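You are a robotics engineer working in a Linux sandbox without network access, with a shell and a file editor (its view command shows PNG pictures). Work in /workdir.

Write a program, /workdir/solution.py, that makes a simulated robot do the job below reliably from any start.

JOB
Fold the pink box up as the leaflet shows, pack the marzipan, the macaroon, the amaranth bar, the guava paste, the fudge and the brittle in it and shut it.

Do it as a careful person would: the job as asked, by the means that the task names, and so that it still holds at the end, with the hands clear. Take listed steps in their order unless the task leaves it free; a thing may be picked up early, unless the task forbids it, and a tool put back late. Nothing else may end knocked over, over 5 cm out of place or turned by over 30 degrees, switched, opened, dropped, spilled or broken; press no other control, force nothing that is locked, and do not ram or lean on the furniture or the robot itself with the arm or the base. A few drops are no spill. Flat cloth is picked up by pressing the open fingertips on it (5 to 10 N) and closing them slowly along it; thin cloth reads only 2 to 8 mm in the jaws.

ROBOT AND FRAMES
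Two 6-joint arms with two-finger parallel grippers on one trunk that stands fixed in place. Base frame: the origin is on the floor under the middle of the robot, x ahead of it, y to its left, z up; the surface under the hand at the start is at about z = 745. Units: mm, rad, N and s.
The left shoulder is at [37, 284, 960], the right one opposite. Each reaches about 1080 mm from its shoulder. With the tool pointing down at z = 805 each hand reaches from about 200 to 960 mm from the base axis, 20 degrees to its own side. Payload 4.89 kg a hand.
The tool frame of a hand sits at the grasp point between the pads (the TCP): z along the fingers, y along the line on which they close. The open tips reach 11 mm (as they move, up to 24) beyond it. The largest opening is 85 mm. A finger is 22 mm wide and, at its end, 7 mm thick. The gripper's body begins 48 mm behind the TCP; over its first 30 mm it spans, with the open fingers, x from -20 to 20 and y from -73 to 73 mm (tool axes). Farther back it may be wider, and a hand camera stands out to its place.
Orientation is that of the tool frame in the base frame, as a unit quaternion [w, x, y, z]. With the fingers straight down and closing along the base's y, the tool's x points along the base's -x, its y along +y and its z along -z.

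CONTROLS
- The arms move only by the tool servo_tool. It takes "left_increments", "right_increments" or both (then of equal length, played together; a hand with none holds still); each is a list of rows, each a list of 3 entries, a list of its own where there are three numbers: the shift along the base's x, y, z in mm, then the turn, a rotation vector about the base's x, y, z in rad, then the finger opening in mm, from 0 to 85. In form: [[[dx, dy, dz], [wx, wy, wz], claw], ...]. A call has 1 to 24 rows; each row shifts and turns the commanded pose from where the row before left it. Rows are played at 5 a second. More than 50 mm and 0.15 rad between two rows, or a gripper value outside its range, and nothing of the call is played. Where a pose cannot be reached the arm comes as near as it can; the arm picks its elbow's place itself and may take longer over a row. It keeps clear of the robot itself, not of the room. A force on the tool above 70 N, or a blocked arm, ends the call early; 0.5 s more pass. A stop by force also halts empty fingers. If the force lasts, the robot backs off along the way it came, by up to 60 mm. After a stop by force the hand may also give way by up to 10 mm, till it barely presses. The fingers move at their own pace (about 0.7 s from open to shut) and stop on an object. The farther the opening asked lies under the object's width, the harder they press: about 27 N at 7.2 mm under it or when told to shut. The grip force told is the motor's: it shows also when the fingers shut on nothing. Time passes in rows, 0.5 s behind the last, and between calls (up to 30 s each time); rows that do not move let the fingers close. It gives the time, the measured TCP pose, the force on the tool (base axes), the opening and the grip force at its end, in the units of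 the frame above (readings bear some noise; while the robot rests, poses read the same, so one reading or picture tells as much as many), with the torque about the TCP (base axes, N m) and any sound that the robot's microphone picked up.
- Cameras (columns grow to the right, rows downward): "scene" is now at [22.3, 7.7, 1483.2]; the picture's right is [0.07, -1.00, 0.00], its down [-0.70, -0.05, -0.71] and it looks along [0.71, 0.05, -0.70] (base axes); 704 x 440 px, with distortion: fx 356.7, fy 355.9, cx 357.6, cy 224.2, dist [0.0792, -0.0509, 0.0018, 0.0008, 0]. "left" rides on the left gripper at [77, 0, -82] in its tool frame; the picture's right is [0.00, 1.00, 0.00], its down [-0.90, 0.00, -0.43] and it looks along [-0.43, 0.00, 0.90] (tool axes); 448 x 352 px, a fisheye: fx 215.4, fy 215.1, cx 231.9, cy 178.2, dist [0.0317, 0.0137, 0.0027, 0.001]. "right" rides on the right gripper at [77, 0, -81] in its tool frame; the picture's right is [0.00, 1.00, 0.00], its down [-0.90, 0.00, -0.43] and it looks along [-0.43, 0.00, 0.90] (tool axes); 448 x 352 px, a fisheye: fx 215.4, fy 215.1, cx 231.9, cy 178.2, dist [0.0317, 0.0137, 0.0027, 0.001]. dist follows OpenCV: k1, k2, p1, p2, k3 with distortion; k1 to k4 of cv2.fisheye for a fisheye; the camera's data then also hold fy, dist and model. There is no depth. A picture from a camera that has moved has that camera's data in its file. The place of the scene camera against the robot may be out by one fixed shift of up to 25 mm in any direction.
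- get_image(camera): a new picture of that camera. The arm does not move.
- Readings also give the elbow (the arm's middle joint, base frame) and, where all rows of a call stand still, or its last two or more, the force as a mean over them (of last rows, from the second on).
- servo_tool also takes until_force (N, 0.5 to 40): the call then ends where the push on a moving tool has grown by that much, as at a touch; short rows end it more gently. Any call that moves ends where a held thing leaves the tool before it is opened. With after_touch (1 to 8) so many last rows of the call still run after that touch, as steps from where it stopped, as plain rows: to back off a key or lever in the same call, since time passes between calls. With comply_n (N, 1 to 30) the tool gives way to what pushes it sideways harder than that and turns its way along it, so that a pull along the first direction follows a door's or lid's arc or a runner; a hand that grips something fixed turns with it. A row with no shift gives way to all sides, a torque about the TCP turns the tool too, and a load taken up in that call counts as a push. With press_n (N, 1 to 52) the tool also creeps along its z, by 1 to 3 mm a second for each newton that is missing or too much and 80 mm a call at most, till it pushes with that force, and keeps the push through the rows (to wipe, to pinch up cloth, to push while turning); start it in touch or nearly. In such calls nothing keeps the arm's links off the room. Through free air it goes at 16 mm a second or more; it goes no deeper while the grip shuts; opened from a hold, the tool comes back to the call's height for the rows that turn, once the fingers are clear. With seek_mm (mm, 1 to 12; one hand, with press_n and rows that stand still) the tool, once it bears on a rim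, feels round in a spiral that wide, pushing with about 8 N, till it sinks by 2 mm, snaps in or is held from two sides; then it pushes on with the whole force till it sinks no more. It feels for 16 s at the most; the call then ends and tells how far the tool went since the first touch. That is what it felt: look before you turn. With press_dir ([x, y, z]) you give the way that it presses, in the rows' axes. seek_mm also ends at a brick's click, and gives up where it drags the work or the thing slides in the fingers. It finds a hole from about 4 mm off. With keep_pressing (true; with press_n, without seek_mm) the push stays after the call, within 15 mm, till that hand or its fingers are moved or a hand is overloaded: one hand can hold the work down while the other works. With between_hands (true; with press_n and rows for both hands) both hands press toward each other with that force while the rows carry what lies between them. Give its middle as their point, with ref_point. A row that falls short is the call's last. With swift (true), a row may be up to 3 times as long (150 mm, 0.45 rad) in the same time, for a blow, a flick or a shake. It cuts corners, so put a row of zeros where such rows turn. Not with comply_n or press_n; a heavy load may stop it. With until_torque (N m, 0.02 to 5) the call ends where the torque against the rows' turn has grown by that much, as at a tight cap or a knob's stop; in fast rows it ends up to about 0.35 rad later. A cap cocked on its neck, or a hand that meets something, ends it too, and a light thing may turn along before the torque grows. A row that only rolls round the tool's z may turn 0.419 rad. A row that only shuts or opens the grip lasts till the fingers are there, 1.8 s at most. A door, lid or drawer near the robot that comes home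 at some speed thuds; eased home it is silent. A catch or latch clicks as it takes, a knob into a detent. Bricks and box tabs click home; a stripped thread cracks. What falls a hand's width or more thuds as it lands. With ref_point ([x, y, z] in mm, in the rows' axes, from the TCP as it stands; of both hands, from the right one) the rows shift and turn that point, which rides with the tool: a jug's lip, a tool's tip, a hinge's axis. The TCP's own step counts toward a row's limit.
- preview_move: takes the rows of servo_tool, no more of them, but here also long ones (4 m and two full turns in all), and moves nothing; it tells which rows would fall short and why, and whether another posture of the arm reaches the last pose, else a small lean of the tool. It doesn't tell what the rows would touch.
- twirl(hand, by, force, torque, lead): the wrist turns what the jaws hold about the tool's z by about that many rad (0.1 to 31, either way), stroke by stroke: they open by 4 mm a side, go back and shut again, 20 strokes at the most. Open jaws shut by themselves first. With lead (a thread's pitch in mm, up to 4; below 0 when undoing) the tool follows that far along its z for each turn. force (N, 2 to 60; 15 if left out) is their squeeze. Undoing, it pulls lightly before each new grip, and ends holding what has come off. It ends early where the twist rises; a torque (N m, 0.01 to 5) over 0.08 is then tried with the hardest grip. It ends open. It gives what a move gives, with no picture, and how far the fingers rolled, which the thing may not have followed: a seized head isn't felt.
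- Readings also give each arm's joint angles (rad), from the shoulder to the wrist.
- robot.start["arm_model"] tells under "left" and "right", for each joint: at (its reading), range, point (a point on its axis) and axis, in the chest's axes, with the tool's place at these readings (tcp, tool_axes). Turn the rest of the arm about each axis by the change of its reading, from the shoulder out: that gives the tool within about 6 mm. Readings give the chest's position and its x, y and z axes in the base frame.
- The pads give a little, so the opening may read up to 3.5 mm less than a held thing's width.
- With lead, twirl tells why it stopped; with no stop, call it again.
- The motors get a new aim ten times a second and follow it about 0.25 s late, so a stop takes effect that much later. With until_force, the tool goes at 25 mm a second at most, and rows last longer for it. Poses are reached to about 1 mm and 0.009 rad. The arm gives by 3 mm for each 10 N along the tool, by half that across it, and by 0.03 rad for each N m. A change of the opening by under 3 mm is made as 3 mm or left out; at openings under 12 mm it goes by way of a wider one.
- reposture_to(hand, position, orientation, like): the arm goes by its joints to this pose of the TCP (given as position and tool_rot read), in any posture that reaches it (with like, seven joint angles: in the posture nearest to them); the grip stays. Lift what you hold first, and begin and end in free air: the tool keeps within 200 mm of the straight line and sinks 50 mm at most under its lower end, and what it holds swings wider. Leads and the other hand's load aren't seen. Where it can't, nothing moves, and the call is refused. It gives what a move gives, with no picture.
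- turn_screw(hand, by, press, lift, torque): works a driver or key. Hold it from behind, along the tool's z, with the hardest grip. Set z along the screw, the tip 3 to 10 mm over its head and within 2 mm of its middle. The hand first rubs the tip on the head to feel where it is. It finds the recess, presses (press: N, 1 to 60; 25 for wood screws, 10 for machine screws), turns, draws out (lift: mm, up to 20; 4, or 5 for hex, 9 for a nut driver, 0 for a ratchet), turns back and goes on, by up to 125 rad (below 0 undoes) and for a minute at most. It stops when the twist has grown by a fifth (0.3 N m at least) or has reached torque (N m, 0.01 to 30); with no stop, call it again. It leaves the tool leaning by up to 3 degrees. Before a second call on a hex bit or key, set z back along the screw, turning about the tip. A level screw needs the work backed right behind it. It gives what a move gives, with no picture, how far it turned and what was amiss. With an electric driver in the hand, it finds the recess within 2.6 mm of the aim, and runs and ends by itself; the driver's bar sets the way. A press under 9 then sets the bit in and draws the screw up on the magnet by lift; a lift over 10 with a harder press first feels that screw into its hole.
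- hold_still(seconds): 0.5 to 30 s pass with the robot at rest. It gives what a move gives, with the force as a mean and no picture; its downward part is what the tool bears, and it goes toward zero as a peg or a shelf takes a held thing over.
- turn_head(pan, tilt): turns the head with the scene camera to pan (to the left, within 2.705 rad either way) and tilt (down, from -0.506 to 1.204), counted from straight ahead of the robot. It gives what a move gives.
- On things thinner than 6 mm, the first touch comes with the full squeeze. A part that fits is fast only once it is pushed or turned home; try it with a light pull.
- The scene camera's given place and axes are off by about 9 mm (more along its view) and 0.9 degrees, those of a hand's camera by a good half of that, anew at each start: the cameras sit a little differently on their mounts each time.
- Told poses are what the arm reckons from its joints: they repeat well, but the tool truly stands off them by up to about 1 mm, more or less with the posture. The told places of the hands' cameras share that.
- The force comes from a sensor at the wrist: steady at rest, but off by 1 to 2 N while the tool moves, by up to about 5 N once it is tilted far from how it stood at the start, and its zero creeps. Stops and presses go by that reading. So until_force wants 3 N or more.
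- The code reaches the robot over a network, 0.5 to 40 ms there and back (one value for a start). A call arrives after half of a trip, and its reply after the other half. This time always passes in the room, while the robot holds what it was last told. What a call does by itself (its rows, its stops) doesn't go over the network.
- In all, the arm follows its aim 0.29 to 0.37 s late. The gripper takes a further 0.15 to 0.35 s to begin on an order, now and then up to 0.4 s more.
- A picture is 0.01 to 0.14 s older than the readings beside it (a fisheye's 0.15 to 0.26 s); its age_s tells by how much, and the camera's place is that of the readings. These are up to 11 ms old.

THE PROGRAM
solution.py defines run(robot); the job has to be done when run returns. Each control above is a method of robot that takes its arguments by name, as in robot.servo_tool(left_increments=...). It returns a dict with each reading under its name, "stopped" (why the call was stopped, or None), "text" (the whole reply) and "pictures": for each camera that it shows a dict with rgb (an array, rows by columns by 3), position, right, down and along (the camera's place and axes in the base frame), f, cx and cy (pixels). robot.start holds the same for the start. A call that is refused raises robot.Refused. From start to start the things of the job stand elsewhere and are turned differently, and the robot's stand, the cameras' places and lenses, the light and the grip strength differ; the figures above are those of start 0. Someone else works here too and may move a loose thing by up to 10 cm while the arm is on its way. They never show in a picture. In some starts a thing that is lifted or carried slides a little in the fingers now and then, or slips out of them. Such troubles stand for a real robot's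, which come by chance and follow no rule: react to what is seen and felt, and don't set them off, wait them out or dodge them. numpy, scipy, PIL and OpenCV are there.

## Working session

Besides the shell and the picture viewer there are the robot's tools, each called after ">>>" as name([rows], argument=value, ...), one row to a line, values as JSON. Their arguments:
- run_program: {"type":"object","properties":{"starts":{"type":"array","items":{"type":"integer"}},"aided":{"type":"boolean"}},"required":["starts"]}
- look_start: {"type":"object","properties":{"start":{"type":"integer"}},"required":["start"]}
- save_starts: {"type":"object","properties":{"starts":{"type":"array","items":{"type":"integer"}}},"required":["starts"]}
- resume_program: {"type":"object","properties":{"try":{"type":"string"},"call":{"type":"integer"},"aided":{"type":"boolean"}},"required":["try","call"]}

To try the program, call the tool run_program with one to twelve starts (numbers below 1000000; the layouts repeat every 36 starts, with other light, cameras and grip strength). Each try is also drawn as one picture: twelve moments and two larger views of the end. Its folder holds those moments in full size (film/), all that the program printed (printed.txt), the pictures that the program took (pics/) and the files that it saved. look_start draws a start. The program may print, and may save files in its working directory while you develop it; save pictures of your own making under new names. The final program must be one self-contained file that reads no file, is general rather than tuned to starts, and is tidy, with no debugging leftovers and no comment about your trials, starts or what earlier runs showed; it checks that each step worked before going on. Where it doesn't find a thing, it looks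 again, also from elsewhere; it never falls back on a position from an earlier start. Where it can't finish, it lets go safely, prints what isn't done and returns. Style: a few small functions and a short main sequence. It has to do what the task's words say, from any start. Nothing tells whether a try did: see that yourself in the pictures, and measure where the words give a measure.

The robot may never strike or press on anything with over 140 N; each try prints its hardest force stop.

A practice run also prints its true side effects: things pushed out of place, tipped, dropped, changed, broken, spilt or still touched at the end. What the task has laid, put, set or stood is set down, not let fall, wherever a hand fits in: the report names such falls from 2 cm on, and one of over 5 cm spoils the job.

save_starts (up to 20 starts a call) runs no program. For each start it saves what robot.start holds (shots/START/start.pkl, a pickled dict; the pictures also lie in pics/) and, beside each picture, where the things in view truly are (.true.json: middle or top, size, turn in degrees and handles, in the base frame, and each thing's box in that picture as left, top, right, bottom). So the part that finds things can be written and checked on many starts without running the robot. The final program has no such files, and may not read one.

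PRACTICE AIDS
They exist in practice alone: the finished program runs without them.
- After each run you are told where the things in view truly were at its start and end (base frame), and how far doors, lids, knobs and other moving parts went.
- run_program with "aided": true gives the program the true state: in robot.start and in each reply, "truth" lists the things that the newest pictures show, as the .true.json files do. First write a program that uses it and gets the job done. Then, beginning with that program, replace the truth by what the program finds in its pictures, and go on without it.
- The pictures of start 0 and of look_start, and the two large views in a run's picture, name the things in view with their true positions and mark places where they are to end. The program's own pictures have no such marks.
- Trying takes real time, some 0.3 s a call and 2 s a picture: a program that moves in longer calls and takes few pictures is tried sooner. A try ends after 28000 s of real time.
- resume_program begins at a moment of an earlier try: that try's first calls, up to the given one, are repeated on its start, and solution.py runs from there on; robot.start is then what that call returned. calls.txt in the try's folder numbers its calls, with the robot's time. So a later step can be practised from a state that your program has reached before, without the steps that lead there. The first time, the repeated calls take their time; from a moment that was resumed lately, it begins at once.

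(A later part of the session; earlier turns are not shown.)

```bash
cd /workdir && cat mk && cat lg && wc -l src/*.py && cat src/a_core.py src/c_job.py
```

```text
#!/bin/bash
# mk [extra file] : dev build ;  mk final : tidy build
cd /workdir
if [ "$1" = final ]; then cat src/a_core.py src/b_see.py src/b_sweets.py src/b_eyes.py src/c_job.py | grep -v '#dev$' > solution.py
else cat src/a_core.py src/b_see.py src/b_sweets.py src/b_eyes.py src/c_job.py src/z_dev.py $1 > solution.py; fi
#!/usr/bin/env python
# lg RUN : anomalies in the logs of a batch
import sys,glob,re,numpy as np
for d in sorted(glob.glob(f'/workdir/runs/{int(sys.argv[1]):03d}_start*')):
    try: L=[l for l in open(d+'/log.txt').read().split('\n') if 'joints allow' not in l]
    except FileNotFoundError: print(d,open(d+'/printed.txt').read()[-200:]); continue
    s=int(d.split('start')[1]); q=[];ev=[];out=[];cal=False;t=''
    for l in L:
        m=re.match(r'\[([\d.]+)\]',l); t=m.group(1) if m else t
        m=re.search(r'LOOK .* q([\d.]+) err (\[[^]]*\])?',l)
        if m and float(m.group(1))>0:
            q.append((float(m.group(1)),t))
            if m.group(2) and cal:
                e=np.array(m.group(2)[1:-1].split(),float)
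                if max(abs(e[:2]))>5 or abs(e[2])>2.5: out.append(f'{t} err{e}')
        if l.startswith('   edge'): cal=True; qu=min(q); q=[]; out.append(l.split('mounts')[0].strip())
        m=re.search(r'evidence (-?[\d.]+) (.*)',l)
        if m:
            if float(m.group(1))<0.7: out.append(f'{t} ev{m.group(1)} {m.group(2)[:28]}')
            else: ev.append(float(m.group(1)))
        if re.search('FAILED|LOST|touched|Trace|Error|HEARD',l) or 'NOTE' in l and 'click, click' not in l or 'STOPPED' in l and 'held thing' not in l and 'as much as was asked' not in l: out.append(t+' '+l.strip()[:90])
        m=re.search(r'ASTRAY \w+ \[([^]]*)\]',l)
        if m:
            e=np.array(m.group(1).split(),float)
            if max(abs(e[:2]))>7 or e[2]>3 or e[2]<-16: out.append(t+l)
    print(f"== {s} L{s%36} t={t} drags {sum('   cmd' in l for l in L)} locks {sum('] slid' in l for l in L)} qu {qu if cal else ''} qmin {min(q) if q else ''} | {open(d+'/printed.txt').read().strip()[-150:]}")
    print('   ','; '.join(out)[:900]); print(([l for l in L if l.startswith('   at')] or [''])[-1])
    print('    grips',' '.join(l.split()[-2]+'/'+l.split()[-1] for l in L if l.startswith('   grip')))
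  206 src/a_core.py
  124 src/b_eyes.py
  184 src/b_see.py
   31 src/b_see_aided.py
   82 src/b_sweets.py
  589 src/c_job.py
   15 src/x_grip.py
   59 src/z_dev.py
 1290 total
"""Fold the pink box, pack the six sweets in it and shut it.

Lengths are in mm and angles in degrees. The box frame has its origin on the table under the
middle of the floor, Y toward the lid, Z up, and X toward the side that is far from the robot.
"""
import re
from contextlib import suppress

import cv2
import numpy as np
from scipy.ndimage import gaussian_filter
from scipy.optimize import linear_sum_assignment
from scipy.signal import fftconvolve
from scipy.spatial.transform import Rotation

LEFT, RIGHT = HANDS = ("left", "right")
EX, EY, UP = np.eye(3)
DOWN = np.diag([-1.0, 1.0, -1.0])       # fingers down, closing along y, camera toward -x
STAY = (None, None)                     # a waypoint that only lets time pass
TABLE_Z = 745.0
STIFFNESS = 2.6                         # N per mm of an arm that pushes down
SHOULDER = {LEFT: np.array([60.0, 420.0]), RIGHT: np.array([60.0, -420.0])}


class Failed(Exception):
    """A step that did not work."""


# ---------------------------------------------------------------- geometry

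def vec(*values):
    return np.array(values, float)


def sin(angle):
    return np.sin(np.radians(angle))


def cos(angle):
    return np.cos(np.radians(angle))


def heading(v):
    return np.degrees(np.arctan2(v[1], v[0]))


def wrap(angle, period=360):
    return (angle + period / 2) % period - period / 2


def rx(a):
    return np.array([[1, 0, 0], [0, cos(a), -sin(a)], [0, sin(a), cos(a)]])


def ry(a):
    return np.array([[cos(a), 0, sin(a)], [0, 1, 0], [-sin(a), 0, cos(a)]])


def rz(a):
    return np.array([[cos(a), -sin(a), 0], [sin(a), cos(a), 0], [0, 0, 1]])


def tip(gap, finger=0, edge=0):
    """A point at the fingers' ends in the tool frame: between them, or on the pad of finger +-1."""
    reach = np.interp(gap, [0, 20, 40, 60, 73, 85], [24.1, 24.3, 22.6, 19.1, 15.6, 11.2])
    return vec(edge, finger * gap / 2, reach)


def dip(turn, gap):
    """How far the fingers' lowest corner lies under the point between their ends."""
    return 11 * abs(turn[2, 0]) + max(gap / 2, 4) * abs(turn[2, 1])


# ---------------------------------------------------------------- moving the arms

class Arms:
    """Moves the hands through waypoints (point, orientation, opening, spot of the tool that goes
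    to the point), given in the working frame. None keeps what was there before."""

    def __init__(self, robot):
        self.robot, self.last, self.clicks, self.pressing = robot, robot.start, 0, {}
        self.aim = {hand: self.pose(hand) for hand in HANDS}
        self.claw = {hand: min(85.0, self.gap(hand)) for hand in HANDS}
        self.set_frame((0, 0, 0))

    def set_frame(self, place):
        self.origin, self.axes = vec(place[0], place[1], TABLE_Z), rz(place[2])

    def pose(self, hand):
        w, x, y, z = self.last[hand + "_tool_rot"]
        return vec(*self.last[hand + "_position"]), Rotation.from_quat([x, y, z, w]).as_matrix()

    def gap(self, hand):
        return max(0.0, self.last[hand + "_finger_gap"])

    def force(self, hand):
        return self.axes.T @ self.last[hand + "_force"]

    def height(self, hand):
        position, turn = self.pose(hand)
        return (position + turn @ tip(self.gap(hand)))[2] - TABLE_Z

    def holds_sweet(self, newtons=0.35):
        return 20 < self.gap(RIGHT) < 56 and self.last["right_finger_force"] > newtons

    def note(self, reply):
        self.last = reply
        self.clicks += sum(line.count("click") for line in reply["text"].splitlines() if "heard" in line)
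        trace(self, reply)  #dev

    def wait(self, seconds):
        self.note(self.robot.hold_still(seconds=seconds))

    def settle(self, hand):
        """Takes the pose that the hand rests at as the one that it was told."""
        self.wait(0.5)
        self.aim[hand] = self.pose(hand)

    def poses(self, hand, way, step, turn):
        """Cuts waypoints into poses that lie one row apart."""
        (position, rot), claw, out = self.aim[hand], self.claw[hand], []
        for point, orient, gap, spot in (tuple(w) + (None,) * (4 - len(w)) for w in way):
            claw = claw if gap is None else float(gap)
            rot2 = rot if orient is None else self.axes @ orient
            spot = tip(claw) if spot is None else spot
            position2 = position if point is None else self.origin + self.axes @ point - rot2 @ spot
            shift, swing = position2 - position, Rotation.from_matrix(rot2 @ rot.T).as_rotvec()
            count = max(1, int(np.ceil(max(np.linalg.norm(shift) / step, np.linalg.norm(swing) / turn))))
            out += [(position + shift * k, Rotation.from_rotvec(swing * k).as_matrix() @ rot, claw)
                    for k in np.arange(1, count + 1) / count]
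            position, rot = position2, rot2
        return out

    def rows(self, hand, poses):
        out = []
        for position, rot, claw in poses:
            shift = position - self.aim[hand][0]
            swing = Rotation.from_matrix(rot @ self.aim[hand][1].T).as_rotvec()
            shift *= min(1, 49.9 / (np.linalg.norm(shift) + 1e-9))
            swing *= min(1, 0.149 / (np.linalg.norm(swing) + 1e-9))
            out.append([shift.tolist(), swing.tolist(), claw])
            self.aim[hand] = self.aim[hand][0] + shift, Rotation.from_rotvec(swing).as_matrix() @ self.aim[hand][1]
            self.claw[hand] = claw
        return out

    def move(self, ways, step=45.0, turn=0.14, **options):
        """Plays the ways of one or both hands; tells whether a touch ended them."""
        plan = {hand: self.poses(hand, way, step, turn) for hand, way in ways.items()}
        length = max(len(poses) for poses in plan.values())
        plan = {hand: poses + poses[-1:] * (length - len(poses)) for hand, poses in plan.items()}
        done = resumed = 0
        while done < length:
            rows = {hand + "_increments": self.rows(hand, poses[done:done + 24]) for hand, poses in plan.items()}
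            self.note(self.robot.servo_tool(**rows, **options))
            why = self.last["stopped"]
            if not why:
                done += 24
                continue
            self.aim.update({hand: self.pose(hand) for hand in plan})
            row = re.search(r"row (\d+)", why)
            if "held thing" in why and row and resumed < 6:     # card that slides off a pad counts as that
                done, resumed = done + int(row.group(1)) - 1, resumed + 1
            elif "until_force" in options:
                return True
            else:
                raise Failed("an arm was stopped: " + why)
        for hand in plan:
            astray = np.linalg.norm(self.pose(hand)[0] - self.aim[hand][0])
            if astray > 4 and np.linalg.norm(self.force(hand)) < 3 and "press_n" not in options:
                say("   ASTRAY", hand, (self.pose(hand)[0] - self.aim[hand][0]).round(1))  #dev
                self.settle(hand)
        return False

    def go(self, hand, *way, **options):
        return self.move({hand: way}, **options)

    def shift(self, hand, by, **options):
        point = self.axes.T @ (self.aim[hand][0] - self.origin) + by
        return self.go(hand, (point, None, None, vec(0, 0, 0)), **options)

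    def grip(self, hand, gap):
        self.go(hand, (None, None, gap))

    def press(self, hand, newtons, way=-UP, rows=3, **options):
        self.go(hand, *[STAY] * rows, press_n=newtons, press_dir=(self.axes @ way).tolist(), **options)

    def bear_down(self, hand, newtons):
        """Keeps a hand that touches the work pressing on it while the other one moves."""
        self.shift(hand, -UP * newtons / 3.1, step=6)
        self.press(hand, newtons, keep_pressing=True)
        self.pressing[hand] = newtons

    def touch_down(self, spots, newtons):
        """Brings hands from free air onto these spots; tells how much higher each would push with the given force."""
        self.move({hand: [(point + UP * 10, *rest), STAY, STAY] for hand, (point, *rest) in spots.items()})
        free = {hand: self.force(hand)[2] for hand in spots}
        self.move({hand: [spot, STAY, STAY] for hand, spot in spots.items()}, step=6)
        return {hand: np.clip((self.force(hand)[2] - free[hand] - newtons) / STIFFNESS, -5, 5) for hand in spots}

    def let_go(self, hand, height=100):
        """Frees a hand from what it holds or presses on, and lifts it to at least this height."""
        self.pressing.pop(hand, None)
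        if 1.5 < self.gap(hand) < 56:
            self.grip(hand, self.gap(hand) + 28)
        self.shift(hand, UP * max(20, height - self.height(hand)))
        self.settle(hand)


# ---------------------------------------------------------------- doing and checking

FINGERS_ACROSS = rz(-90) @ DOWN         # closing along X, camera toward the lid
FRONT_HINGE, BACK_HINGE = vec(0, -96.6, 0), vec(0, 96.6, 1.5)


def attempt(arms, eyes, spots, after, fold, *args, halfway=()):
    """Makes a fold, and makes it again until the pictures from these spots show it."""
    for _ in range(3):
        try:
            fold(arms, *args)
        except Failed:
            say('   FAILED', fold.__name__)  #dev
            for hand in spots:
                arms.let_go(hand)
            for hand, newtons in arms.pressing.items():
                arms.press(hand, newtons, keep_pressing=True)
        if eyes.check(spots, after, halfway):
            return
    raise Failed("the card does not stay folded")


def pin(arms, eyes, hand, y, turn, spots):
    """Pins the box down with a closed fingertip on its floor; tells whether it still lay where it was."""
    place, corner = eyes.place, tip(0, edge=11 * np.sign(-turn[2, 0]))
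    arms.go(hand, *[(vec(0, y, z), turn, 0, corner) for z in (95, 45)])
    if not arms.go(hand, (vec(0, y, 12), turn, 0, corner), until_force=10):
        arms.go(hand, (vec(0, y, 3), turn, 0, corner))
        arms.bear_down(hand, 33)
    show(arms, 'hold', hand)  #dev
    eyes.check(spots)
    if hand in arms.pressing and np.all(np.abs(eyes.place - place) < (10, 15, 6)):
        return True
    arms.let_go(hand)
    return False


def work_place(eyes, inset, yaw, room, least_y):
    """A place for the box so far in from the table's edge, with room between it and the sweets."""
    x = eyes.edge + inset
    clear = [point[1] + np.sqrt(max(0, room ** 2 - (point[0] - x) ** 2)) for point, _, _ in eyes.sweets.values()]
    return vec(x, max([least_y, *clear]), yaw)


# ---------------------------------------------------------------- placing the blank

def drag_spots(arms, x, z, gap):
    """A spot over the blank for each hand, which leans toward its shoulder as far as reaching it takes."""
    spots = {}
    for hand, y, roll in ((LEFT, 200, 0), (RIGHT, -160, 70)):
        away = (arms.origin + arms.axes @ (x, y, 0))[:2] - SHOULDER[hand]
        lean = np.degrees(np.arcsin(np.clip((np.linalg.norm(away) - 870) / 266, 0, 0.75)))
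        turn = arms.axes.T @ rz(heading(away)) @ ry(-lean) @ rz(roll) @ DOWN
        spots[hand] = vec(x, y, z + dip(turn, 0)), turn, gap
    return spots


def drag(arms, shift, ahead):
    """Draws the blank along with a closed fingertip of each hand; they lose a part of the way."""
    spots = drag_spots(arms, ahead, 1, 0)
    arms.move({hand: [(point + UP * 70, turn, 0), STAY] for hand, (point, turn, _) in spots.items()})
    rise = arms.touch_down(spots, 9)
    ways = {hand: [(arms.axes.T @ (*part[:2], 0) + rz(part[2]) @ point + UP * rise[hand], None)
                   for part in np.linspace(0, shift, 5)] for hand, (point, _, _) in spots.items()}
    arms.move({hand: way + [STAY] for hand, way in ways.items()}, step=30)
    show(arms, 'dragged')  #dev
    arms.move({hand: [(way[-1][0] + UP * z, None) for z in (12, 70)] for hand, way in ways.items()})


def slide_blank(arms, eyes, slack):
    """Drags the blank, look by look, to where its near side overhangs the table's edge."""
    goal, gain, weight = work_place(eyes, 104, -15, 300, 190), 1.3, vec(1, 1, 10)
    say('goal', goal.round())  #dev
    for _ in range(10):
        start, miss = eyes.place, goal - eyes.place
        if np.all(np.abs(miss) < slack):
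            return
        if miss[0] < -40:               # keep away from the sweets on the way
            miss[1] = max(miss[1], 0)
        shift = miss + np.clip(miss * (gain - 1), -80, 80)
        drag(arms, shift, np.clip((miss[0] - shift[0]) / 2, -40, 40))
        eyes.expect(start + miss * 0.8)
        eyes.check(drag_spots(arms, 0, 140, 85))
        gain = np.clip(0.92 * (shift * weight @ shift) / max(1, (eyes.place - start) * weight @ shift), 1, 2.2)
< truncated lines 336-515 >
...nt(arms):
    """Presses on the wall's top while the right hand lets the shut wall slip, till the tabs click into the floor."""
    top, turn, clicks = vec(58, -90, 57), rx(-14) @ ry(9) @ FINGERS_ACROSS, arms.clicks
    for newtons in (34, 41, 48, 48):
        arms.go(RIGHT, wall_pose(3.3, 22, 0, 0), *[STAY] * 5)
        show(arms, 'clamped', RIGHT)  #dev
        arms.let_go(LEFT)
        if arms.clicks > clicks:
            break
        if newtons == 34:
            arms.go(LEFT, (vec(50, 30, 110), turn, 0))
        arms.go(LEFT, (top + UP * 30, turn, 0), (top + UP * 10, turn, 0), STAY, (top, turn, 0))
        arms.bear_down(LEFT, newtons)
        show(arms, 'pressed')  #dev
        arms.go(RIGHT, wall_pose(3.3, 14, 0, 0), STAY, wall_pose(3.3, 21, 0, 0), step=3)
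        show(arms, 'slid')  #dev
        arms.go(RIGHT, wall_pose(-3, 21, 0, 14), *[STAY] * 4)
        show(arms, 'opened')  #dev
        arms.let_go(LEFT)
        if arms.clicks > clicks:
            break
    arms.go(RIGHT, wall_pose(-17, 22, 0, 40), *[STAY] * 3, wall_pose(-17, 70, 0, 40))
    arms.go(LEFT, (vec(50, 20, 120), turn))


def shut_front(arms):
    if LEFT not in arms.pressing:
        grip_near_side(arms)
        arms.bear_down(LEFT, 18)
    double_front(arms)
    lock_front(arms)


def fold_front(arms, eyes):
    locked = {"front": 89, "top": 90, "inner": 88, ("side", -1): 89, ("side", 1): 89}
    attempt(arms, eyes, {RIGHT: front_pose(-110, 125, 0, 60)}, {"front": 39, ("side", -1): 90}, raise_front)
    attempt(arms, eyes, {RIGHT: wall_pose(-85, 110, 30, 85)}, {"front": 51, "top": 48, "inner": 24}, roll_front)
    attempt(arms, eyes, {RIGHT: wall_pose(-20, 130, 0, 85), LEFT: (vec(30, 40, 130), rx(-25) @ FINGERS_ACROSS, 85)},
            locked, shut_front)


# ---------------------------------------------------------------- back wall, wings and flap

OVER_LID = {LEFT: (vec(60, 120, 235), ry(12) @ DOWN, 85)}
LID_REST = 35                           # the angle that the back wall springs back to


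def carry_box(arms, eyes, goal):
    """Carries the box by its front wall, just clear of the table."""
    arms.move({RIGHT: [front_pose(-17, 90, 0, 40), front_pose(-17, 20, 0, 40)], LEFT: [(vec(0, 220, 235), *OVER_LID[LEFT][1:])]})
    arms.go(RIGHT, front_pose(3.3, 20, 0, 0), *[STAY] * 4, front_pose(3.3, 28, 0, 0))
    eyes.expect(goal)
    arms.go(RIGHT, front_pose(3.3, 28, 0, 0), front_pose(3.3, 20, 0, 0), STAY, step=20, turn=0.07)
    show(arms, 'carried', RIGHT)  #dev
    arms.go(RIGHT, front_pose(-12, 20, 0, 30), *[STAY] * 3, front_pose(-12, 80, 0, 30))
    eyes.check({RIGHT: front_pose(-30, 120, 0, 85), **OVER_LID})


def turn_box(arms, eyes):
    """Sets the box where its lid hangs over the table's edge, and pins it there."""
    inset, yaw = (np.interp(eyes.edge, [580, 680], ends) for ends in ([124, 112], [20, 31]))
    goal = work_place(eyes, inset, yaw, 200, 170)
    say('goal', goal.round())  #dev
    for _ in range(4):
        if np.any(np.abs(eyes.place - goal) > (12, 25, 6)):
            carry_box(arms, eyes, goal)
        elif pin(arms, eyes, RIGHT, -20, ry(-15) @ rx(20) @ DOWN, OVER_LID):
            return
    raise Failed("the box does not stay at the table's edge")


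def lid_frame(angle):
    """The lid's hinge, its direction and its inner normal when it stands at this angle."""
    wall = min(angle, 90)
    return BACK_HINGE + 50.1 * vec(0, cos(wall), sin(wall)), vec(0, cos(angle), sin(angle)), vec(0, -sin(angle), cos(angle))


def raise_back(arms):
    """Stands the back wall up by lifting the lid where it overhangs the table."""
    turn = ry(-44) @ FINGERS_ACROSS

    def arc(a):
        return vec(np.interp(a, [0, 90], [-108, -100]), 96.6 + 103 * cos(a), 103 * sin(a)), turn, 0

    arms.go(LEFT, (vec(-137, 180, 110), ry(-25) @ FINGERS_ACROSS, 0), (vec(-137, 180, 30), turn, 0), (vec(-136, 180, -22), turn, 0),
            *[arc(a) for a in range(-14, 92, 7)], STAY, STAY)
    show(arms, 'lid up', LEFT)  #dev
    arms.wait(3)
    arms.go(LEFT, *[arc(a) for a in range(84, 25, -9)], (vec(-140, 190, 35), turn, 0),
            (vec(-165, 190, 200), ry(-15) @ FINGERS_ACROSS, 0))


def flap_frame(part, angle, swing, slant):
    """For a wing (part +-1) or the flap (0): the tool's orientation, the crease, outward, inner normal."""
    hinge, along, normal = lid_frame(angle)
    if part:
        out, axis, crease = part * EX, along, hinge + part * EX * 87.1 + along * 150
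    else:
        out, axis, crease = along, -EX, hinge + along * 183
    across = cos(swing) * out - sin(swing) * normal
    z = -(axis * cos(slant) + across * sin(slant))
    x = -part * (across * cos(slant) - axis * sin(slant)) if part else -EX
    return np.c_[x, np.cross(z, x), z], crease, out, normal


def twist_flap(arms, part):
    """Pinches a wing or the flap and breaks its crease by turning the hand about it."""
    top, sag = (100, 0) if part else (110, 20)
    back = 0.585 * (top - 15)           # where the card springs back to

    def pose(a, gap, rise, lift=0):
        turn, crease, out, normal = flap_frame(part, LID_REST + rise, -a, np.interp(a, [0, 100], [10, 32]) if part else 90)
        point = crease + (25 if part else 18) * (cos(a) * out + sin(a) * normal) - turn[:, 2] * lift
        return point - (5 * lid_frame(LID_REST + rise)[1] if part else 0), turn, gap, vec(0, 0, 24)

    ready = pose(0, 80, -3, 125)
    arms.go(LEFT, (ready[0] + UP * 80, *ready[1:]), ready, pose(0, 80, -3))
    arms.go(LEFT, pose(0, 80, 0), pose(0, 2, 0))
    show(arms, 'pinch', LEFT)  #dev
    arms.go(LEFT, *[pose(a, 2, -sag * a / top) for a in np.linspace(8, top, top // 8)], STAY, STAY)
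    show(arms, 'twisted', LEFT)  #dev
    arms.go(LEFT, *[pose(a, 8, np.interp(a, [back, top], [6, -sag])) for a in np.linspace(top - 8, back, 6)],
            pose(back, 40, 3), pose(back, 40, 3, 100 if part else 60))


def squeeze_flap(arms, part):
    """Stands the lid up with one finger and presses a wing or the flap toward it with the other.
    The flap is bent less, so that it bears on the front wall and holds the lid shut."""
    def pose(a, angle, wider=0, lift=0, aside=0):
        swing = 90 - a / 2
        turn, crease, out, normal = flap_frame(part, angle, swing, np.clip(angle - 15, 0, 30) if part else 90)
        if not part:
            turn = rx(max(0, swing - angle + 22)) @ turn
        finger = 1 if turn[:, 1] @ (sin(swing) * out + cos(swing) * normal) < 0 else -1
        gap = min(85, 60 * cos(a / 2) + 3 * sin(a / 2) + wider)
        point = crease + out * (aside - 30) - 1.5 * normal + lift * (lid_frame(angle)[1] if part else -turn[:, 2])
        return point, turn, gap, tip(gap, finger, 11 * part)

    if part:
        top, aside, approach = 168, 40, [pose(50, 40, 30, 120, 60), pose(50, 22, 30, 60, 70), pose(50, 20, 30, 0, 45)]
    else:
        top, aside, approach = 148, 0, [(vec(0, 400, 290), rx(-50) @ DOWN, 85), pose(50, 42, 30, 140), pose(50, 26, 30, 120)]
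    arms.go(LEFT, *approach, *[pose(50, angle, 30) for angle in np.linspace(20 if part else 26, 92, 10)])
    show(arms, 'caught', LEFT)  #dev
    arms.go(LEFT, pose(50, 92, 12), *[pose(a, 92) for a in np.linspace(50, top, 12)], *[STAY] * 4)
    show(arms, 'squeezed', LEFT)  #dev
    arms.wait(1 if part else 4)
    arms.go(LEFT, *[pose(a, 92) for a in np.linspace(top - 10, 90, 5)], *[pose(90, angle, 15) for angle in np.linspace(85, 34, 7)],
            pose(90, 34, 35, 100, aside), pose(90, 50, 35, 140, aside))


def fold_flap(arms, part):
    twist_flap(arms, part)
    squeeze_flap(arms, part)


def fold_back(arms, eyes):
    turn_box(arms, eyes)
    attempt(arms, eyes, OVER_LID, {"back": LID_REST}, raise_back)


def fold_flaps(arms, eyes):
    for part, angle, back in ((-1, 94, LID_REST), (1, 94, LID_REST), (0, 84, 29)):
        folded, halfway = ({("flap", part): a, "back": back} for a in (angle, 52))
        attempt(arms, eyes, OVER_LID, folded, fold_flap, part, halfway=halfway)
    arms.go(LEFT, (vec(0, 340, 260), rx(-30) @ DOWN))
    arms.let_go(RIGHT, 120)


# ---------------------------------------------------------------- packing and shutting

# name: width, squeeze, X in the box, Y where it comes down, Y where it is left, tilt of the hand
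PACKING = {
    "marzipan": (43, 7, 37, -27, -27, 0),
    "macaroon": (43, 4, -35, -27, -27, 0),
    "amaranth bar": (34, 4, 37, 38, 3, 6),
    "guava paste": (32, 2.2, -35, 38, 3, 6),
    "fudge": (28, 4, 37, 58, 58, 12),
    "brittle": (32, 4, -35, 58, 58, 12),
}
PACK_LEAN = 24
OVER_BOX = {RIGHT: (vec(0, -20, 130), rx(8) @ ry(-PACK_LEAN) @ DOWN, 85)}


def grasp_turn(point, yaw=None):
    """The hand's orientation for a sweet: closing across it, and leaning enough to reach it."""
    away = point[:2] - SHOULDER[RIGHT]
    off = 0 if yaw is None else wrap(yaw - heading(away), 180)
    for lean, tilt in ((PACK_LEAN, 0), (28, 0), (28, 6), (31, 6), (31, 12), (32, 18)):
        turn = rz(heading(away) + off) @ rx(-np.sign(off) * tilt) @ ry(-lean) @ DOWN
        if 266 * turn[:2, 2] @ away / np.linalg.norm(away) >= np.linalg.norm(away) - 905:
            break
    return turn


def pick(arms, eyes, name, firmer):
    """Lifts a sweet. Returns how far it hangs under the fingertips in the box, or None if it isn't held."""
    width, squeeze, *_, tilt = PACKING[name]
    point, yaw = eyes.sweet(name)
    turn, spot = grasp_turn(point, yaw), tip(width)
    low = 2.5 + dip(turn, width)
    arms.go(RIGHT, *[(point + UP * z, turn, width + 18, spot) for z in (70, 36)], STAY)
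    arms.go(RIGHT, (point + UP * low, turn, None, spot), STAY, until_force=5)
    if arms.height(RIGHT) < point[2] + low + 9:
        for deeper in (0, 1.5, 3):      # a soft sweet is squeezed no more than it takes
            arms.grip(RIGHT, width - squeeze - firmer - deeper)
            say('   grip', name, arms.last['right_finger_gap'], arms.last['right_finger_force'])  #dev
            if arms.holds_sweet(1):
                break
            arms.grip(RIGHT, width + 10)
    arms.go(RIGHT, *[(point + UP * z, turn, None, spot) for z in (25, 36 + low)], step=20)
    pitch = np.degrees(np.arcsin(abs(turn[2, 0]))) - PACK_LEAN
    return low + SWEETS[name][0] / 2 * abs(sin(pitch)) + width / 2 * sin(tilt) if arms.holds_sweet() else None


def put(arms, eyes, name, hang):
    """Carries the held sweet low over the front wall and sets it down; tells whether it got there."""
    width, _, x, entry, y, tilt = PACKING[name]
    turn, spot = rx(tilt) @ ry(-PACK_LEAN) @ DOWN, tip(width)
    arms.set_frame(eyes.place)
    start = arms.axes.T @ (eyes.sweets[name][0] - vec(*eyes.place[:2], 0))
    way = [(start[0], start[1], 66)] if np.linalg.norm(start) < 150 else [(x, -155, 46), (x, -135, 66)]
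    arms.go(RIGHT, *[(vec(*point) + UP * hang, turn, None, spot) for point in way + [(x, -45, 66), (x, entry, 50), (x, entry, 36)]])
    if not arms.holds_sweet():
        return False
    if arms.go(RIGHT, *[(vec(x, entry, z + hang), turn, None, spot) for z in (13, 10, 7, 5, 3)], STAY, until_force=4):
        say('   touched', arms.height(RIGHT) - 3 - hang)  #dev
        hang = arms.height(RIGHT) - 3
    if y != entry:                      # a finger shoves the sweet before it to the front wall
        slide = (entry, 7), (y, 7), (y, 5), (y, 3.5)
        arms.go(RIGHT, *[(vec(x, at, z + hang), turn, None, spot) for at, z in slide], STAY, until_force=6)
    show(arms, 'down ' + name, RIGHT)  #dev
    held = arms.holds_sweet()
    arms.grip(RIGHT, width + 7)
    arms.go(RIGHT, (vec(x, y, 45), turn, None, spot), (*OVER_BOX[RIGHT][:2], None, spot), step=25)
    return held


def pack(arms, eyes):
    eyes.check(OVER_BOX)
    for name, (_, _, x, _, y, _) in PACKING.items():
        for again in range(5):
            hang = pick(arms, eyes, name, again / 2)
            packed = hang is not None and put(arms, eyes, name, hang)
            if not packed:
                say('   LOST', name)  #dev
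                arms.let_go(RIGHT, 130)
                continue
            eyes.packed[name] = x, y
            eyes.check(OVER_BOX)
            where(arms, name)  #dev
            break
        else:
            raise Failed(f"the {name} does not stay in the fingers")


def swing_lid(arms):
    """Swings the lid shut with one closed hand while the other stops the box and tucks the flap in."""
    def behind_lid(angle, clear=0):
        hinge, along, normal = lid_frame(angle)
        clear += np.interp(angle, [28, 55], [12, 5])
        return hinge + along * 150 - normal * clear, rx(np.interp(angle, [28, 90, 165], [-68, -55, -25])) @ DOWN, 0

    def poke(y, z):
        return vec(-20, y, z), rx(55) @ ry(-15) @ DOWN, 0

    stop = rx(30) @ ry(-25) @ DOWN
    arms.go(RIGHT, *[(vec(-20, y, z), stop, 0) for y, z in ((-135, 110), (-125, 25), (-104, 25))])
    arms.go(LEFT, *[(vec(0, y, z), behind_lid(28)[1], 0) for y, z in ((400, 290), (400, 220), (380, 90))],
            *[behind_lid(a) for a in (*np.linspace(28, 90, 8), *range(100, 161, 10), 164)], STAY)
    show(arms, 'shut 164')  #dev
    arms.go(RIGHT, (vec(-20, -125, 30), stop, 0), poke(-125, 69))
    arms.go(RIGHT, poke(-78, 69), STAY, step=12)
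    show(arms, 'tucked')  #dev
    arms.move({LEFT: [behind_lid(167), behind_lid(170), STAY], RIGHT: [poke(-78, 66), poke(-82, 63), STAY]}, step=5)
    arms.go(RIGHT, poke(-125, 69))
    show(arms, 'out')  #dev
    arms.go(LEFT, behind_lid(175), behind_lid(180), behind_lid(180, -8), STAY, until_force=15)
    show(arms, 'pressed')  #dev
    arms.wait(4)
    arms.go(LEFT, behind_lid(180, 20), step=4)
    arms.go(LEFT, behind_lid(180, 110), step=10)


def shut(arms, eyes):
    spots = {RIGHT: (vec(-30, -190, 150), ry(-20) @ rx(15) @ DOWN, 85), LEFT: (vec(0, 60, 290), rx(-15) @ DOWN, 85)}
    attempt(arms, eyes, spots, {"back": 90, "lid": 91}, swing_lid, halfway={"back": 50, "lid": 54})


# ---------------------------------------------------------------- the job

STEPS = {
    "laying the blank at the table's edge": place_blank,
    "folding the sides": fold_sides,
    "folding the ears": fold_ears,
    "folding the front wall": fold_front,
    "folding the back wall": fold_back,
    "folding the wings and the flap": fold_flaps,
    "packing the sweets": pack,
    "shutting the lid": shut,
}


def give_up(arms):
    """Sets down what is held, and lifts both hands clear."""
    for hand in HANDS:
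        with suppress(Failed, arms.robot.Refused):
            arms.settle(hand)
            if hand == RIGHT and arms.holds_sweet():
                arms.shift(hand, -UP * arms.height(hand), until_force=4)
            arms.let_go(hand, 170)


def run(robot):
    arms = Arms(robot)
    eyes = Eyes(arms)
    for count, step in enumerate(STEPS.values()):
        try:
            step(arms, eyes)
        except (Failed, robot.Refused) as why:
            give_up(arms)
            print(f"Not done ({why}):", ", ".join(list(STEPS)[count:]))
            return
    print("The box is folded, packed and shut.")
```

```bash
cd /workdir && cat src/b_eyes.py src/b_sweets.py src/z_dev.py
```

```text
class Eyes:
    """What the hands' cameras have shown of the table's edge, the box and the sweets."""

    def __init__(self, arms):
        self.arms, self.edge, self.folds, self.sweets, self.packed = arms, 600, {}, {}, {}
        self.mounts, self.woods = {hand: np.zeros(6) for hand in HANDS}, {hand: [] for hand in HANDS}
        self.first = [self.view(hand, arms.last) for hand in HANDS]
        self.edge = table_edge(self.first)
        self.good_fit = 0.3             # all that can be asked till the mounts are known

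    def view(self, hand, reply):
        return View(reply["pictures"][hand], self.mounts[hand], self.woods[hand], self.edge)

    def look(self, spots):
        self.arms.move({hand: [spot, STAY, STAY] for hand, spot in spots.items()})
        return snap(self, spots)  #dev
        return [self.view(hand, self.arms.robot.get_image(camera=hand)) for hand in spots]

    def expect(self, place):
        self.place = place
        self.arms.set_frame(place)

    def locate(self, views, shapes, reach=108, turns=18):
        """Finds the box, folded to one of these shapes, where it was or so far from there."""
        starts = self.place, search_box(views, self.place, shapes[-1], reach, turns)
        fits = [fit_box(views, start, folds, 40) for start in starts for folds in shapes]
        place, quality = max(fits, key=lambda fit: fit[1] - np.linalg.norm(fit[0] - self.place) / (10 * reach))
        if quality > self.good_fit:
            self.expect(place)
        located(self, place, quality)  #dev
        return quality > self.good_fit

    def check(self, spots, after=(), halfway=()):
        """Finds the box from these spots, else from higher up; tells whether it has the folds after a step."""
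        old, new = ({**self.folds, **dict(folds)} for folds in (halfway, after))
        for away in ((0, 0, 0), (0, 0, 60), (-40, 0, 120)):
            views = self.look({hand: (point + away, *rest) for hand, (point, *rest) in spots.items()})
            if self.locate(views, [old, new] if after else [new]):
                if after: say('   evidence %.2f' % evidence(views, self.place, old, new), after)  #dev
                if after and evidence(views, self.place, old, new) < 0.5:
                    return False
                self.folds = new
                return True
        raise Failed("the box is not to be seen")

    def survey(self):
        """Looks over the table from more and more places, till the blank and the sweets are found."""
        views, found = [], False
        for tilt, *spots in ((12, (740, 250), (740, -100)), (-3, (830, 330), (840, -190)),
                             (12, (700, 420), (720, -280)), (-8, (850, 220), (820, -60))):
            self.arms.set_frame((0, 0, 0))
            views += self.look({hand: (vec(*spot, 240), ry(tilt) @ DOWN, 85) for hand, spot in zip(HANDS, spots)})
            self.place = vec(self.edge + 200, 250, 0)
            found = len(views) > 2 and self.locate(views, [{}], 180, 54)
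            if found and self.take_stock(views[1::2]):
                return
        if not found:
            raise Failed("the blank is not to be seen")

    def calibrate(self):
        """Learns how the cameras sit on their mounts by looking at the blank with the hands turned three ways."""
        views = []
        for roll, x, y, z in ((0, 40, 150, 200), (70, 10, 170, 190), (-90, -20, 130, 170)):
            views += self.look({LEFT: (vec(x, y, z), rz(roll) @ DOWN, 85), RIGHT: (vec(x, -y, z), rx(12) @ rz(-roll) @ DOWN, 85)})
        self.locate(views, [{}])
        self.expect(fit_box(views, self.place, {}, 40, list(self.mounts.values()))[0])
        self.edge, self.good_fit = table_edge(self.first), 0.45
        self.take_stock(self.overview + views[1::2])
        located(self, self.place, 0); say('   edge', self.edge, 'mounts', np.round(list(self.mounts.values()), 1).tolist())  #dev

    def open_ground(self, points):
        """Where a sweet that is not packed could lie in reach: on the table, or on a free part of the box's floor."""
        x, y, _ = np.moveaxis((points - vec(*self.place[:2], 0)) @ rz(self.place[2]), -1, 0)
        free = (np.abs(x) < 76) & (np.abs(y) < 76) & bool(self.folds)
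        for spot in self.packed.values():
            free &= np.hypot(x - spot[0], y - spot[1]) > 30
        near = (points[..., 0] > self.edge) & (np.linalg.norm(points[..., :2] - SHOULDER[RIGHT], axis=-1) < 1090)
        return near & ((np.abs(x) > 110) | (y < -115) | free)

    def spot_sweets(self, views, middle, reach):
        names = [name for name in SWEETS if name not in self.packed]
        found = find_sweets(views, names, middle, reach, self.open_ground, self.sweets); stock(found); return found  #dev
        return find_sweets(views, names, middle, reach, self.open_ground, self.sweets)

    def take_stock(self, views):
        """Notes where the sweets lie; tells whether all are seen."""
        self.overview = views
        self.sweets.update(self.spot_sweets(views, RIGHT_SIDE, 260))
        return len(self.sweets) == len(SWEETS)

    def look_down(self, point, turn, offsets, reach):
        """The sweets round a point, seen with the right hand so far from it."""
        self.arms.set_frame((0, 0, 0))
        views = [self.look({RIGHT: (point + offset - turn[:, 2] * 20, turn, 85)})[0] for offset in offsets]
        return self.spot_sweets(views, point, reach)

    def hunt(self, name, start):
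        """Looks for a sweet from high up, all the way from a point to the box, and notes the best sighting."""
        way = np.linspace(start, vec(*self.place[:2], 0), 3)
        found = [self.look_down(point, grasp_turn(point), ((-40, -50, 230), (-90, 40, 210)), 200) for point in way]
        sightings = [each[name] for each in found if name in each]
        if sightings:
            self.sweets[name] = max(sightings, key=lambda sighting: sighting[2])

    def close_up(self, name):
        """Finds a sweet anew from right above where it was noted; forgets it if it isn't there."""
        point, yaw, _ = self.sweets[name]
        seen = self.look_down(point, grasp_turn(point, yaw), (UP * 170, UP * 105), 130).get(name)
        del self.sweets[name]
        if seen and np.linalg.norm(seen[0] - point) < 32:
            self.sweets[name] = seen
        return name in self.sweets

    def sweet(self, name):
        """The middle of a sweet's foot and its yaw."""
        start = self.sweets[name][0] if name in self.sweets else RIGHT_SIDE
        for aside in (None, (0, 0, 0), (-60, -110, 0), (-60, 110, 0), (-140, 0, 0)):
            if aside:
                self.hunt(name, start + aside)
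            if name in self.sweets and self.close_up(name):
                return self.sweets[name][:2]
        raise Failed(f"the {name} is not to be seen")


# name: length, width and height of the rim that is seen from above; colour; colour in glare; least score
SWEETS = {
    "marzipan": (41, 41, 16, (-0.2, 0.16), (-0.2, 0.22), 0.45),
    "macaroon": (42, 42, 11, (0.16, -0.4), (0.12, -0.3), 0.45),
    "amaranth bar": (48, 32, 16, (-0.06, 0.01), (-0.09, 0.06), 0.6),
    "guava paste": (40, 30, 18, (0.8, 0.24), (0.05, 0.39), 0.48),
    "fudge": (50, 27, 18, (0.35, 0.57), (0.25, 0.5), 0.45),
    "brittle": (48, 30, 15, (0.13, -0.25), (-0.04, 0.18), 0.6),
}
GROUNDS = {0: (vec(0, 0), -0.15), 3: (vec(0.08, 0.35), -0.15), 9: (vec(-0.16, 0.25), 0)}    # table, card, board: colour, odds
RIGHT_SIDE = vec(840, -110, 0)          # the middle of the table's part that only the right hand serves
SPOTS = np.arange(-34, 35, 2)[:, None] + 1j * np.arange(-34, 35, 2)


def ring(radius):
    return np.uint8(np.abs(np.abs(SPOTS) - radius) < 2)


def rim_kernel(length, width, yaw):
    """Rewards edges on a sweet's rim and not within it. Directions are squared complex numbers."""
    spot = SPOTS * np.exp(-1j * np.radians(yaw))
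    along, across = np.abs(spot.real) - length / 2, np.abs(spot.imag) - width / 2
    if length == width:
        off, normal = np.abs(spot) - width / 2, np.exp(2j * np.angle(spot))
    else:
        off, normal = np.maximum(along, across), np.sign(along - across)
    rim, within = np.exp(-(off / 1.5) ** 2), np.abs(off + 9) < 4.5
    return np.conj(normal * np.exp(2j * np.radians(yaw))) * (rim / rim.sum() - 0.7 * within / within.sum())


def top_view(views, points):
    """The edges that the views agree on at these points, and the colours there."""
    edges, tints, seen = 0, 0, 0
    for view in views:
        pixels = view.project(points)
        colour, clear = sample(view.colour, pixels), cv2.erode(np.float32(sample(view.clear, pixels) > 0.9), np.ones((3, 3)))
        edge = (cv2.Sobel(colour, -1, 0, 1) + 1j * cv2.Sobel(colour, -1, 1, 0)) ** 2 @ [2, 2, 1]
        edges, tints, seen = edges + clear * edge / (np.abs(edge) + 0.06), tints + clear[..., None] * colour[..., :2], seen + clear
    return edges / np.maximum(seen, 1), np.where(seen[..., None] > 0, tints / np.maximum(seen, 1)[..., None], -0.5)


def sweet_scores(views, name, points):
    """How well a sweet's rim, colour and ground match at these points of the table, by its foot's height and its yaw."""
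    length, width, height, tint, glaring, least = SWEETS[name]
    whiter, scores = np.subtract(glaring, tint), {}
    for foot, (below, odds) in GROUNDS.items():
        edges, tints = top_view(views, points + UP * (TABLE_Z + foot + height))
        backing = cv2.filter2D(np.exp(-((tints - below) ** 2).sum(-1) / 0.03), -1, ring(32) / ring(32).sum())
        stray = cv2.blur(tints, (9, 9)) - tint
        glare = np.clip(stray @ whiter / (whiter @ whiter), 0, 1)
        likely = odds - least + 0.3 * backing - 0.15 * glare ** 2 - ((stray - glare[..., None] * whiter) ** 2).sum(-1) / 0.06
        if name == "marzipan":          # white on white, it may show little more than its teal dot
            red = cv2.blur(tints[..., 0], (3, 3))
            likely += 0.25 * cv2.dilate(np.clip((cv2.erode(red, ring(10)) - red) / 0.12, 0, 1), ring(9))
        for yaw in range(0, 180, 10) if length > width else [None]:
            scores[foot, yaw] = fftconvolve(edges, rim_kernel(length, width, yaw or 0), "same").real + likely
    return scores


def find_sweets(views, names, middle, reach, allowed, known):
    """Shares the names out among the eight likeliest spots, with an eye on where the sweets were before.
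    Returns the middle of the foot, the yaw (None if round) and the score of those that are seen."""
    steps = np.arange(-reach, reach + 1, 2)
    points = grid(middle[0] + steps, middle[1] + steps, 0)
    scores = [sweet_scores(views, name, points) for name in names]
    best = np.where(allowed(points), [np.max(list(each.values()), 0) for each in scores], -9)
    peaks, table, found = [], np.zeros((len(names), 8)), {}
    for column in range(8):
        apart = np.linalg.norm(points - points.reshape(-1, 3)[best.max(0).argmax()], axis=-1)
        peaks.append([np.unravel_index(np.where(apart < 10, each, -99).argmax(), apart.shape) for each in best])
        for row, (name, at) in enumerate(zip(names, peaks[-1])):
            stayed = name in known and np.linalg.norm(known[name][0] - points[at]) < 22
            table[row, column] = max(0, best[row][at] + 0.12 * stayed)
        best[:, apart < 32] = -9
    for row, column in zip(*linear_sum_assignment(-table)):
        if table[row, column] > 0:
            at = peaks[column][row]
            foot, yaw = max(scores[row], key=lambda key: scores[row][key][at])
            found[names[row]] = points[at] + UP * foot, yaw, table[row, column]
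    return found


# ---------------------------------------------------------------- dev only
import os, pickle, json, time, traceback
_log=open('log.txt','w'); _dat=open('data.pkl','wb')
START=int((re.findall(r'start(\d+)',os.getcwd()) or [0])[-1]); VAR=START//36
TRUTH={}; _now=[[]]; _tag=['']; _seen=set()
def say(*a): _log.write(' '.join(map(str,a))+'\n'); _log.flush()
def absorb(reply):
    _now[0]=reply.get('truth',[])
    for t in _now[0]: TRUTH[t['name']]=dict(t,t=reply.get('t'))
def trace(arms,reply):
    absorb(reply)
    extra=[l for l in reply['text'].split('\n') if l and 'joints allow' not in l and not l.startswith(('t:','left_','right_','chest','head','stopped'))]
    if extra: say('   NOTE',str(extra)[:300])
    if reply['stopped']: say('   STOPPED',reply['stopped'][:90])
def angles():
    o=''
    for t in _now[0]:
        if t['name']=='pink box': o+=f"box {t['centre'][0]:.0f} {t['centre'][1]:.0f} y{t['yaw']:.0f} "+(f"z{t['centre'][2]:.0f} t{t['tilt']} " if t['tilt'] else '')
    for t in sorted(_now[0],key=lambda t:t['name']):
        if 'now' in t and abs(t['now'])>1.5: o+=f"{''.join(w[0] for w in t['name'].split()[2:]) if t['name']!='pink box lid' else 'lid'}={t['now']:.0f} "
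    return o
def _where(arms,k):
    p,R=arms.pose(k); return arms.axes.T@(p+R@tip(arms.gap(k))-arms.origin)
def show(arms,tag,h=None):
    o=_tag[0]=tag
    for k in HANDS:
        if h in (None,k): o+=f" |{k[0]} {np.round(_where(arms,k)).astype(int).tolist()} F{np.round(arms.force(k)).astype(int).tolist()} g{arms.gap(k):.0f}".replace(', ',' ')
    say(f"[{arms.last['t']}]",o,angles())
def snap(eyes,spots):
    arms=eyes.arms; pics={}; views=[]; now={}
    for c in spots:
        r=arms.robot.get_image(camera=c); absorb(r); now.update({t['name']:t for t in _now[0]}); views.append(eyes.view(c,r))
        if 'heard' in r['text']: say('   HEARD IN PICTURE')
        p=dict(r['pictures'][c]); p['truth']=r.get('truth',[]); p['rgb']=cv2.imencode('.png',np.asarray(p['rgb'])[...,::-1].copy())[1]; pics[c]=p
    _now[0]=list(now.values())
    pickle.dump(dict(tag=_tag[0],t=arms.last['t'],pics=pics,truth=dict(TRUTH),state={k:getattr(eyes,k,None) for k in ('place','folds','edge','mounts','sweets','packed','woods')}),_dat); _dat.flush()
    return views
def located(eyes,place,q):
    t=TRUTH.get('pink box'); e=(place-vec(*t['centre'][:2],t['yaw'])).round(1) if t else ''
    say(f"[{eyes.arms.last['t']}] LOOK",place.round(1),'q%.2f'%q,'err',e,angles())
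def stock(found):
    o=''
    for n in SWEETS:
        if n in found:
            p,y,s=found[n]; t=TRUTH.get(n); o+=f" | {n[:4]} {s:.2f} "+(f"e{np.linalg.norm(p[:2]-t['centre'][:2]):.0f}" if t else f"{p[0]:.0f},{p[1]:.0f}")+(f" z{p[2]:.0f}" if p[2]!=9 else '')
    say('   sweets',o)
def where(arms,name):
    o=''
    for n in SWEETS:
        t=TRUTH.get(n)
        if t: o+=f" {n[:4]} {(arms.axes.T@(vec(*t['centre'])-arms.origin)).round().astype(int).tolist()}".replace(', ',' ')+(f" tilt{t['tilt']}" if t['tilt'] else '')
        if n==name: break
    say('   at',o)
_run=run
def run(robot):
    try: absorb(robot.start); _run(robot)
    except Exception as e: say(traceback.format_exc()); print('CRASH',repr(e)[:100])
```

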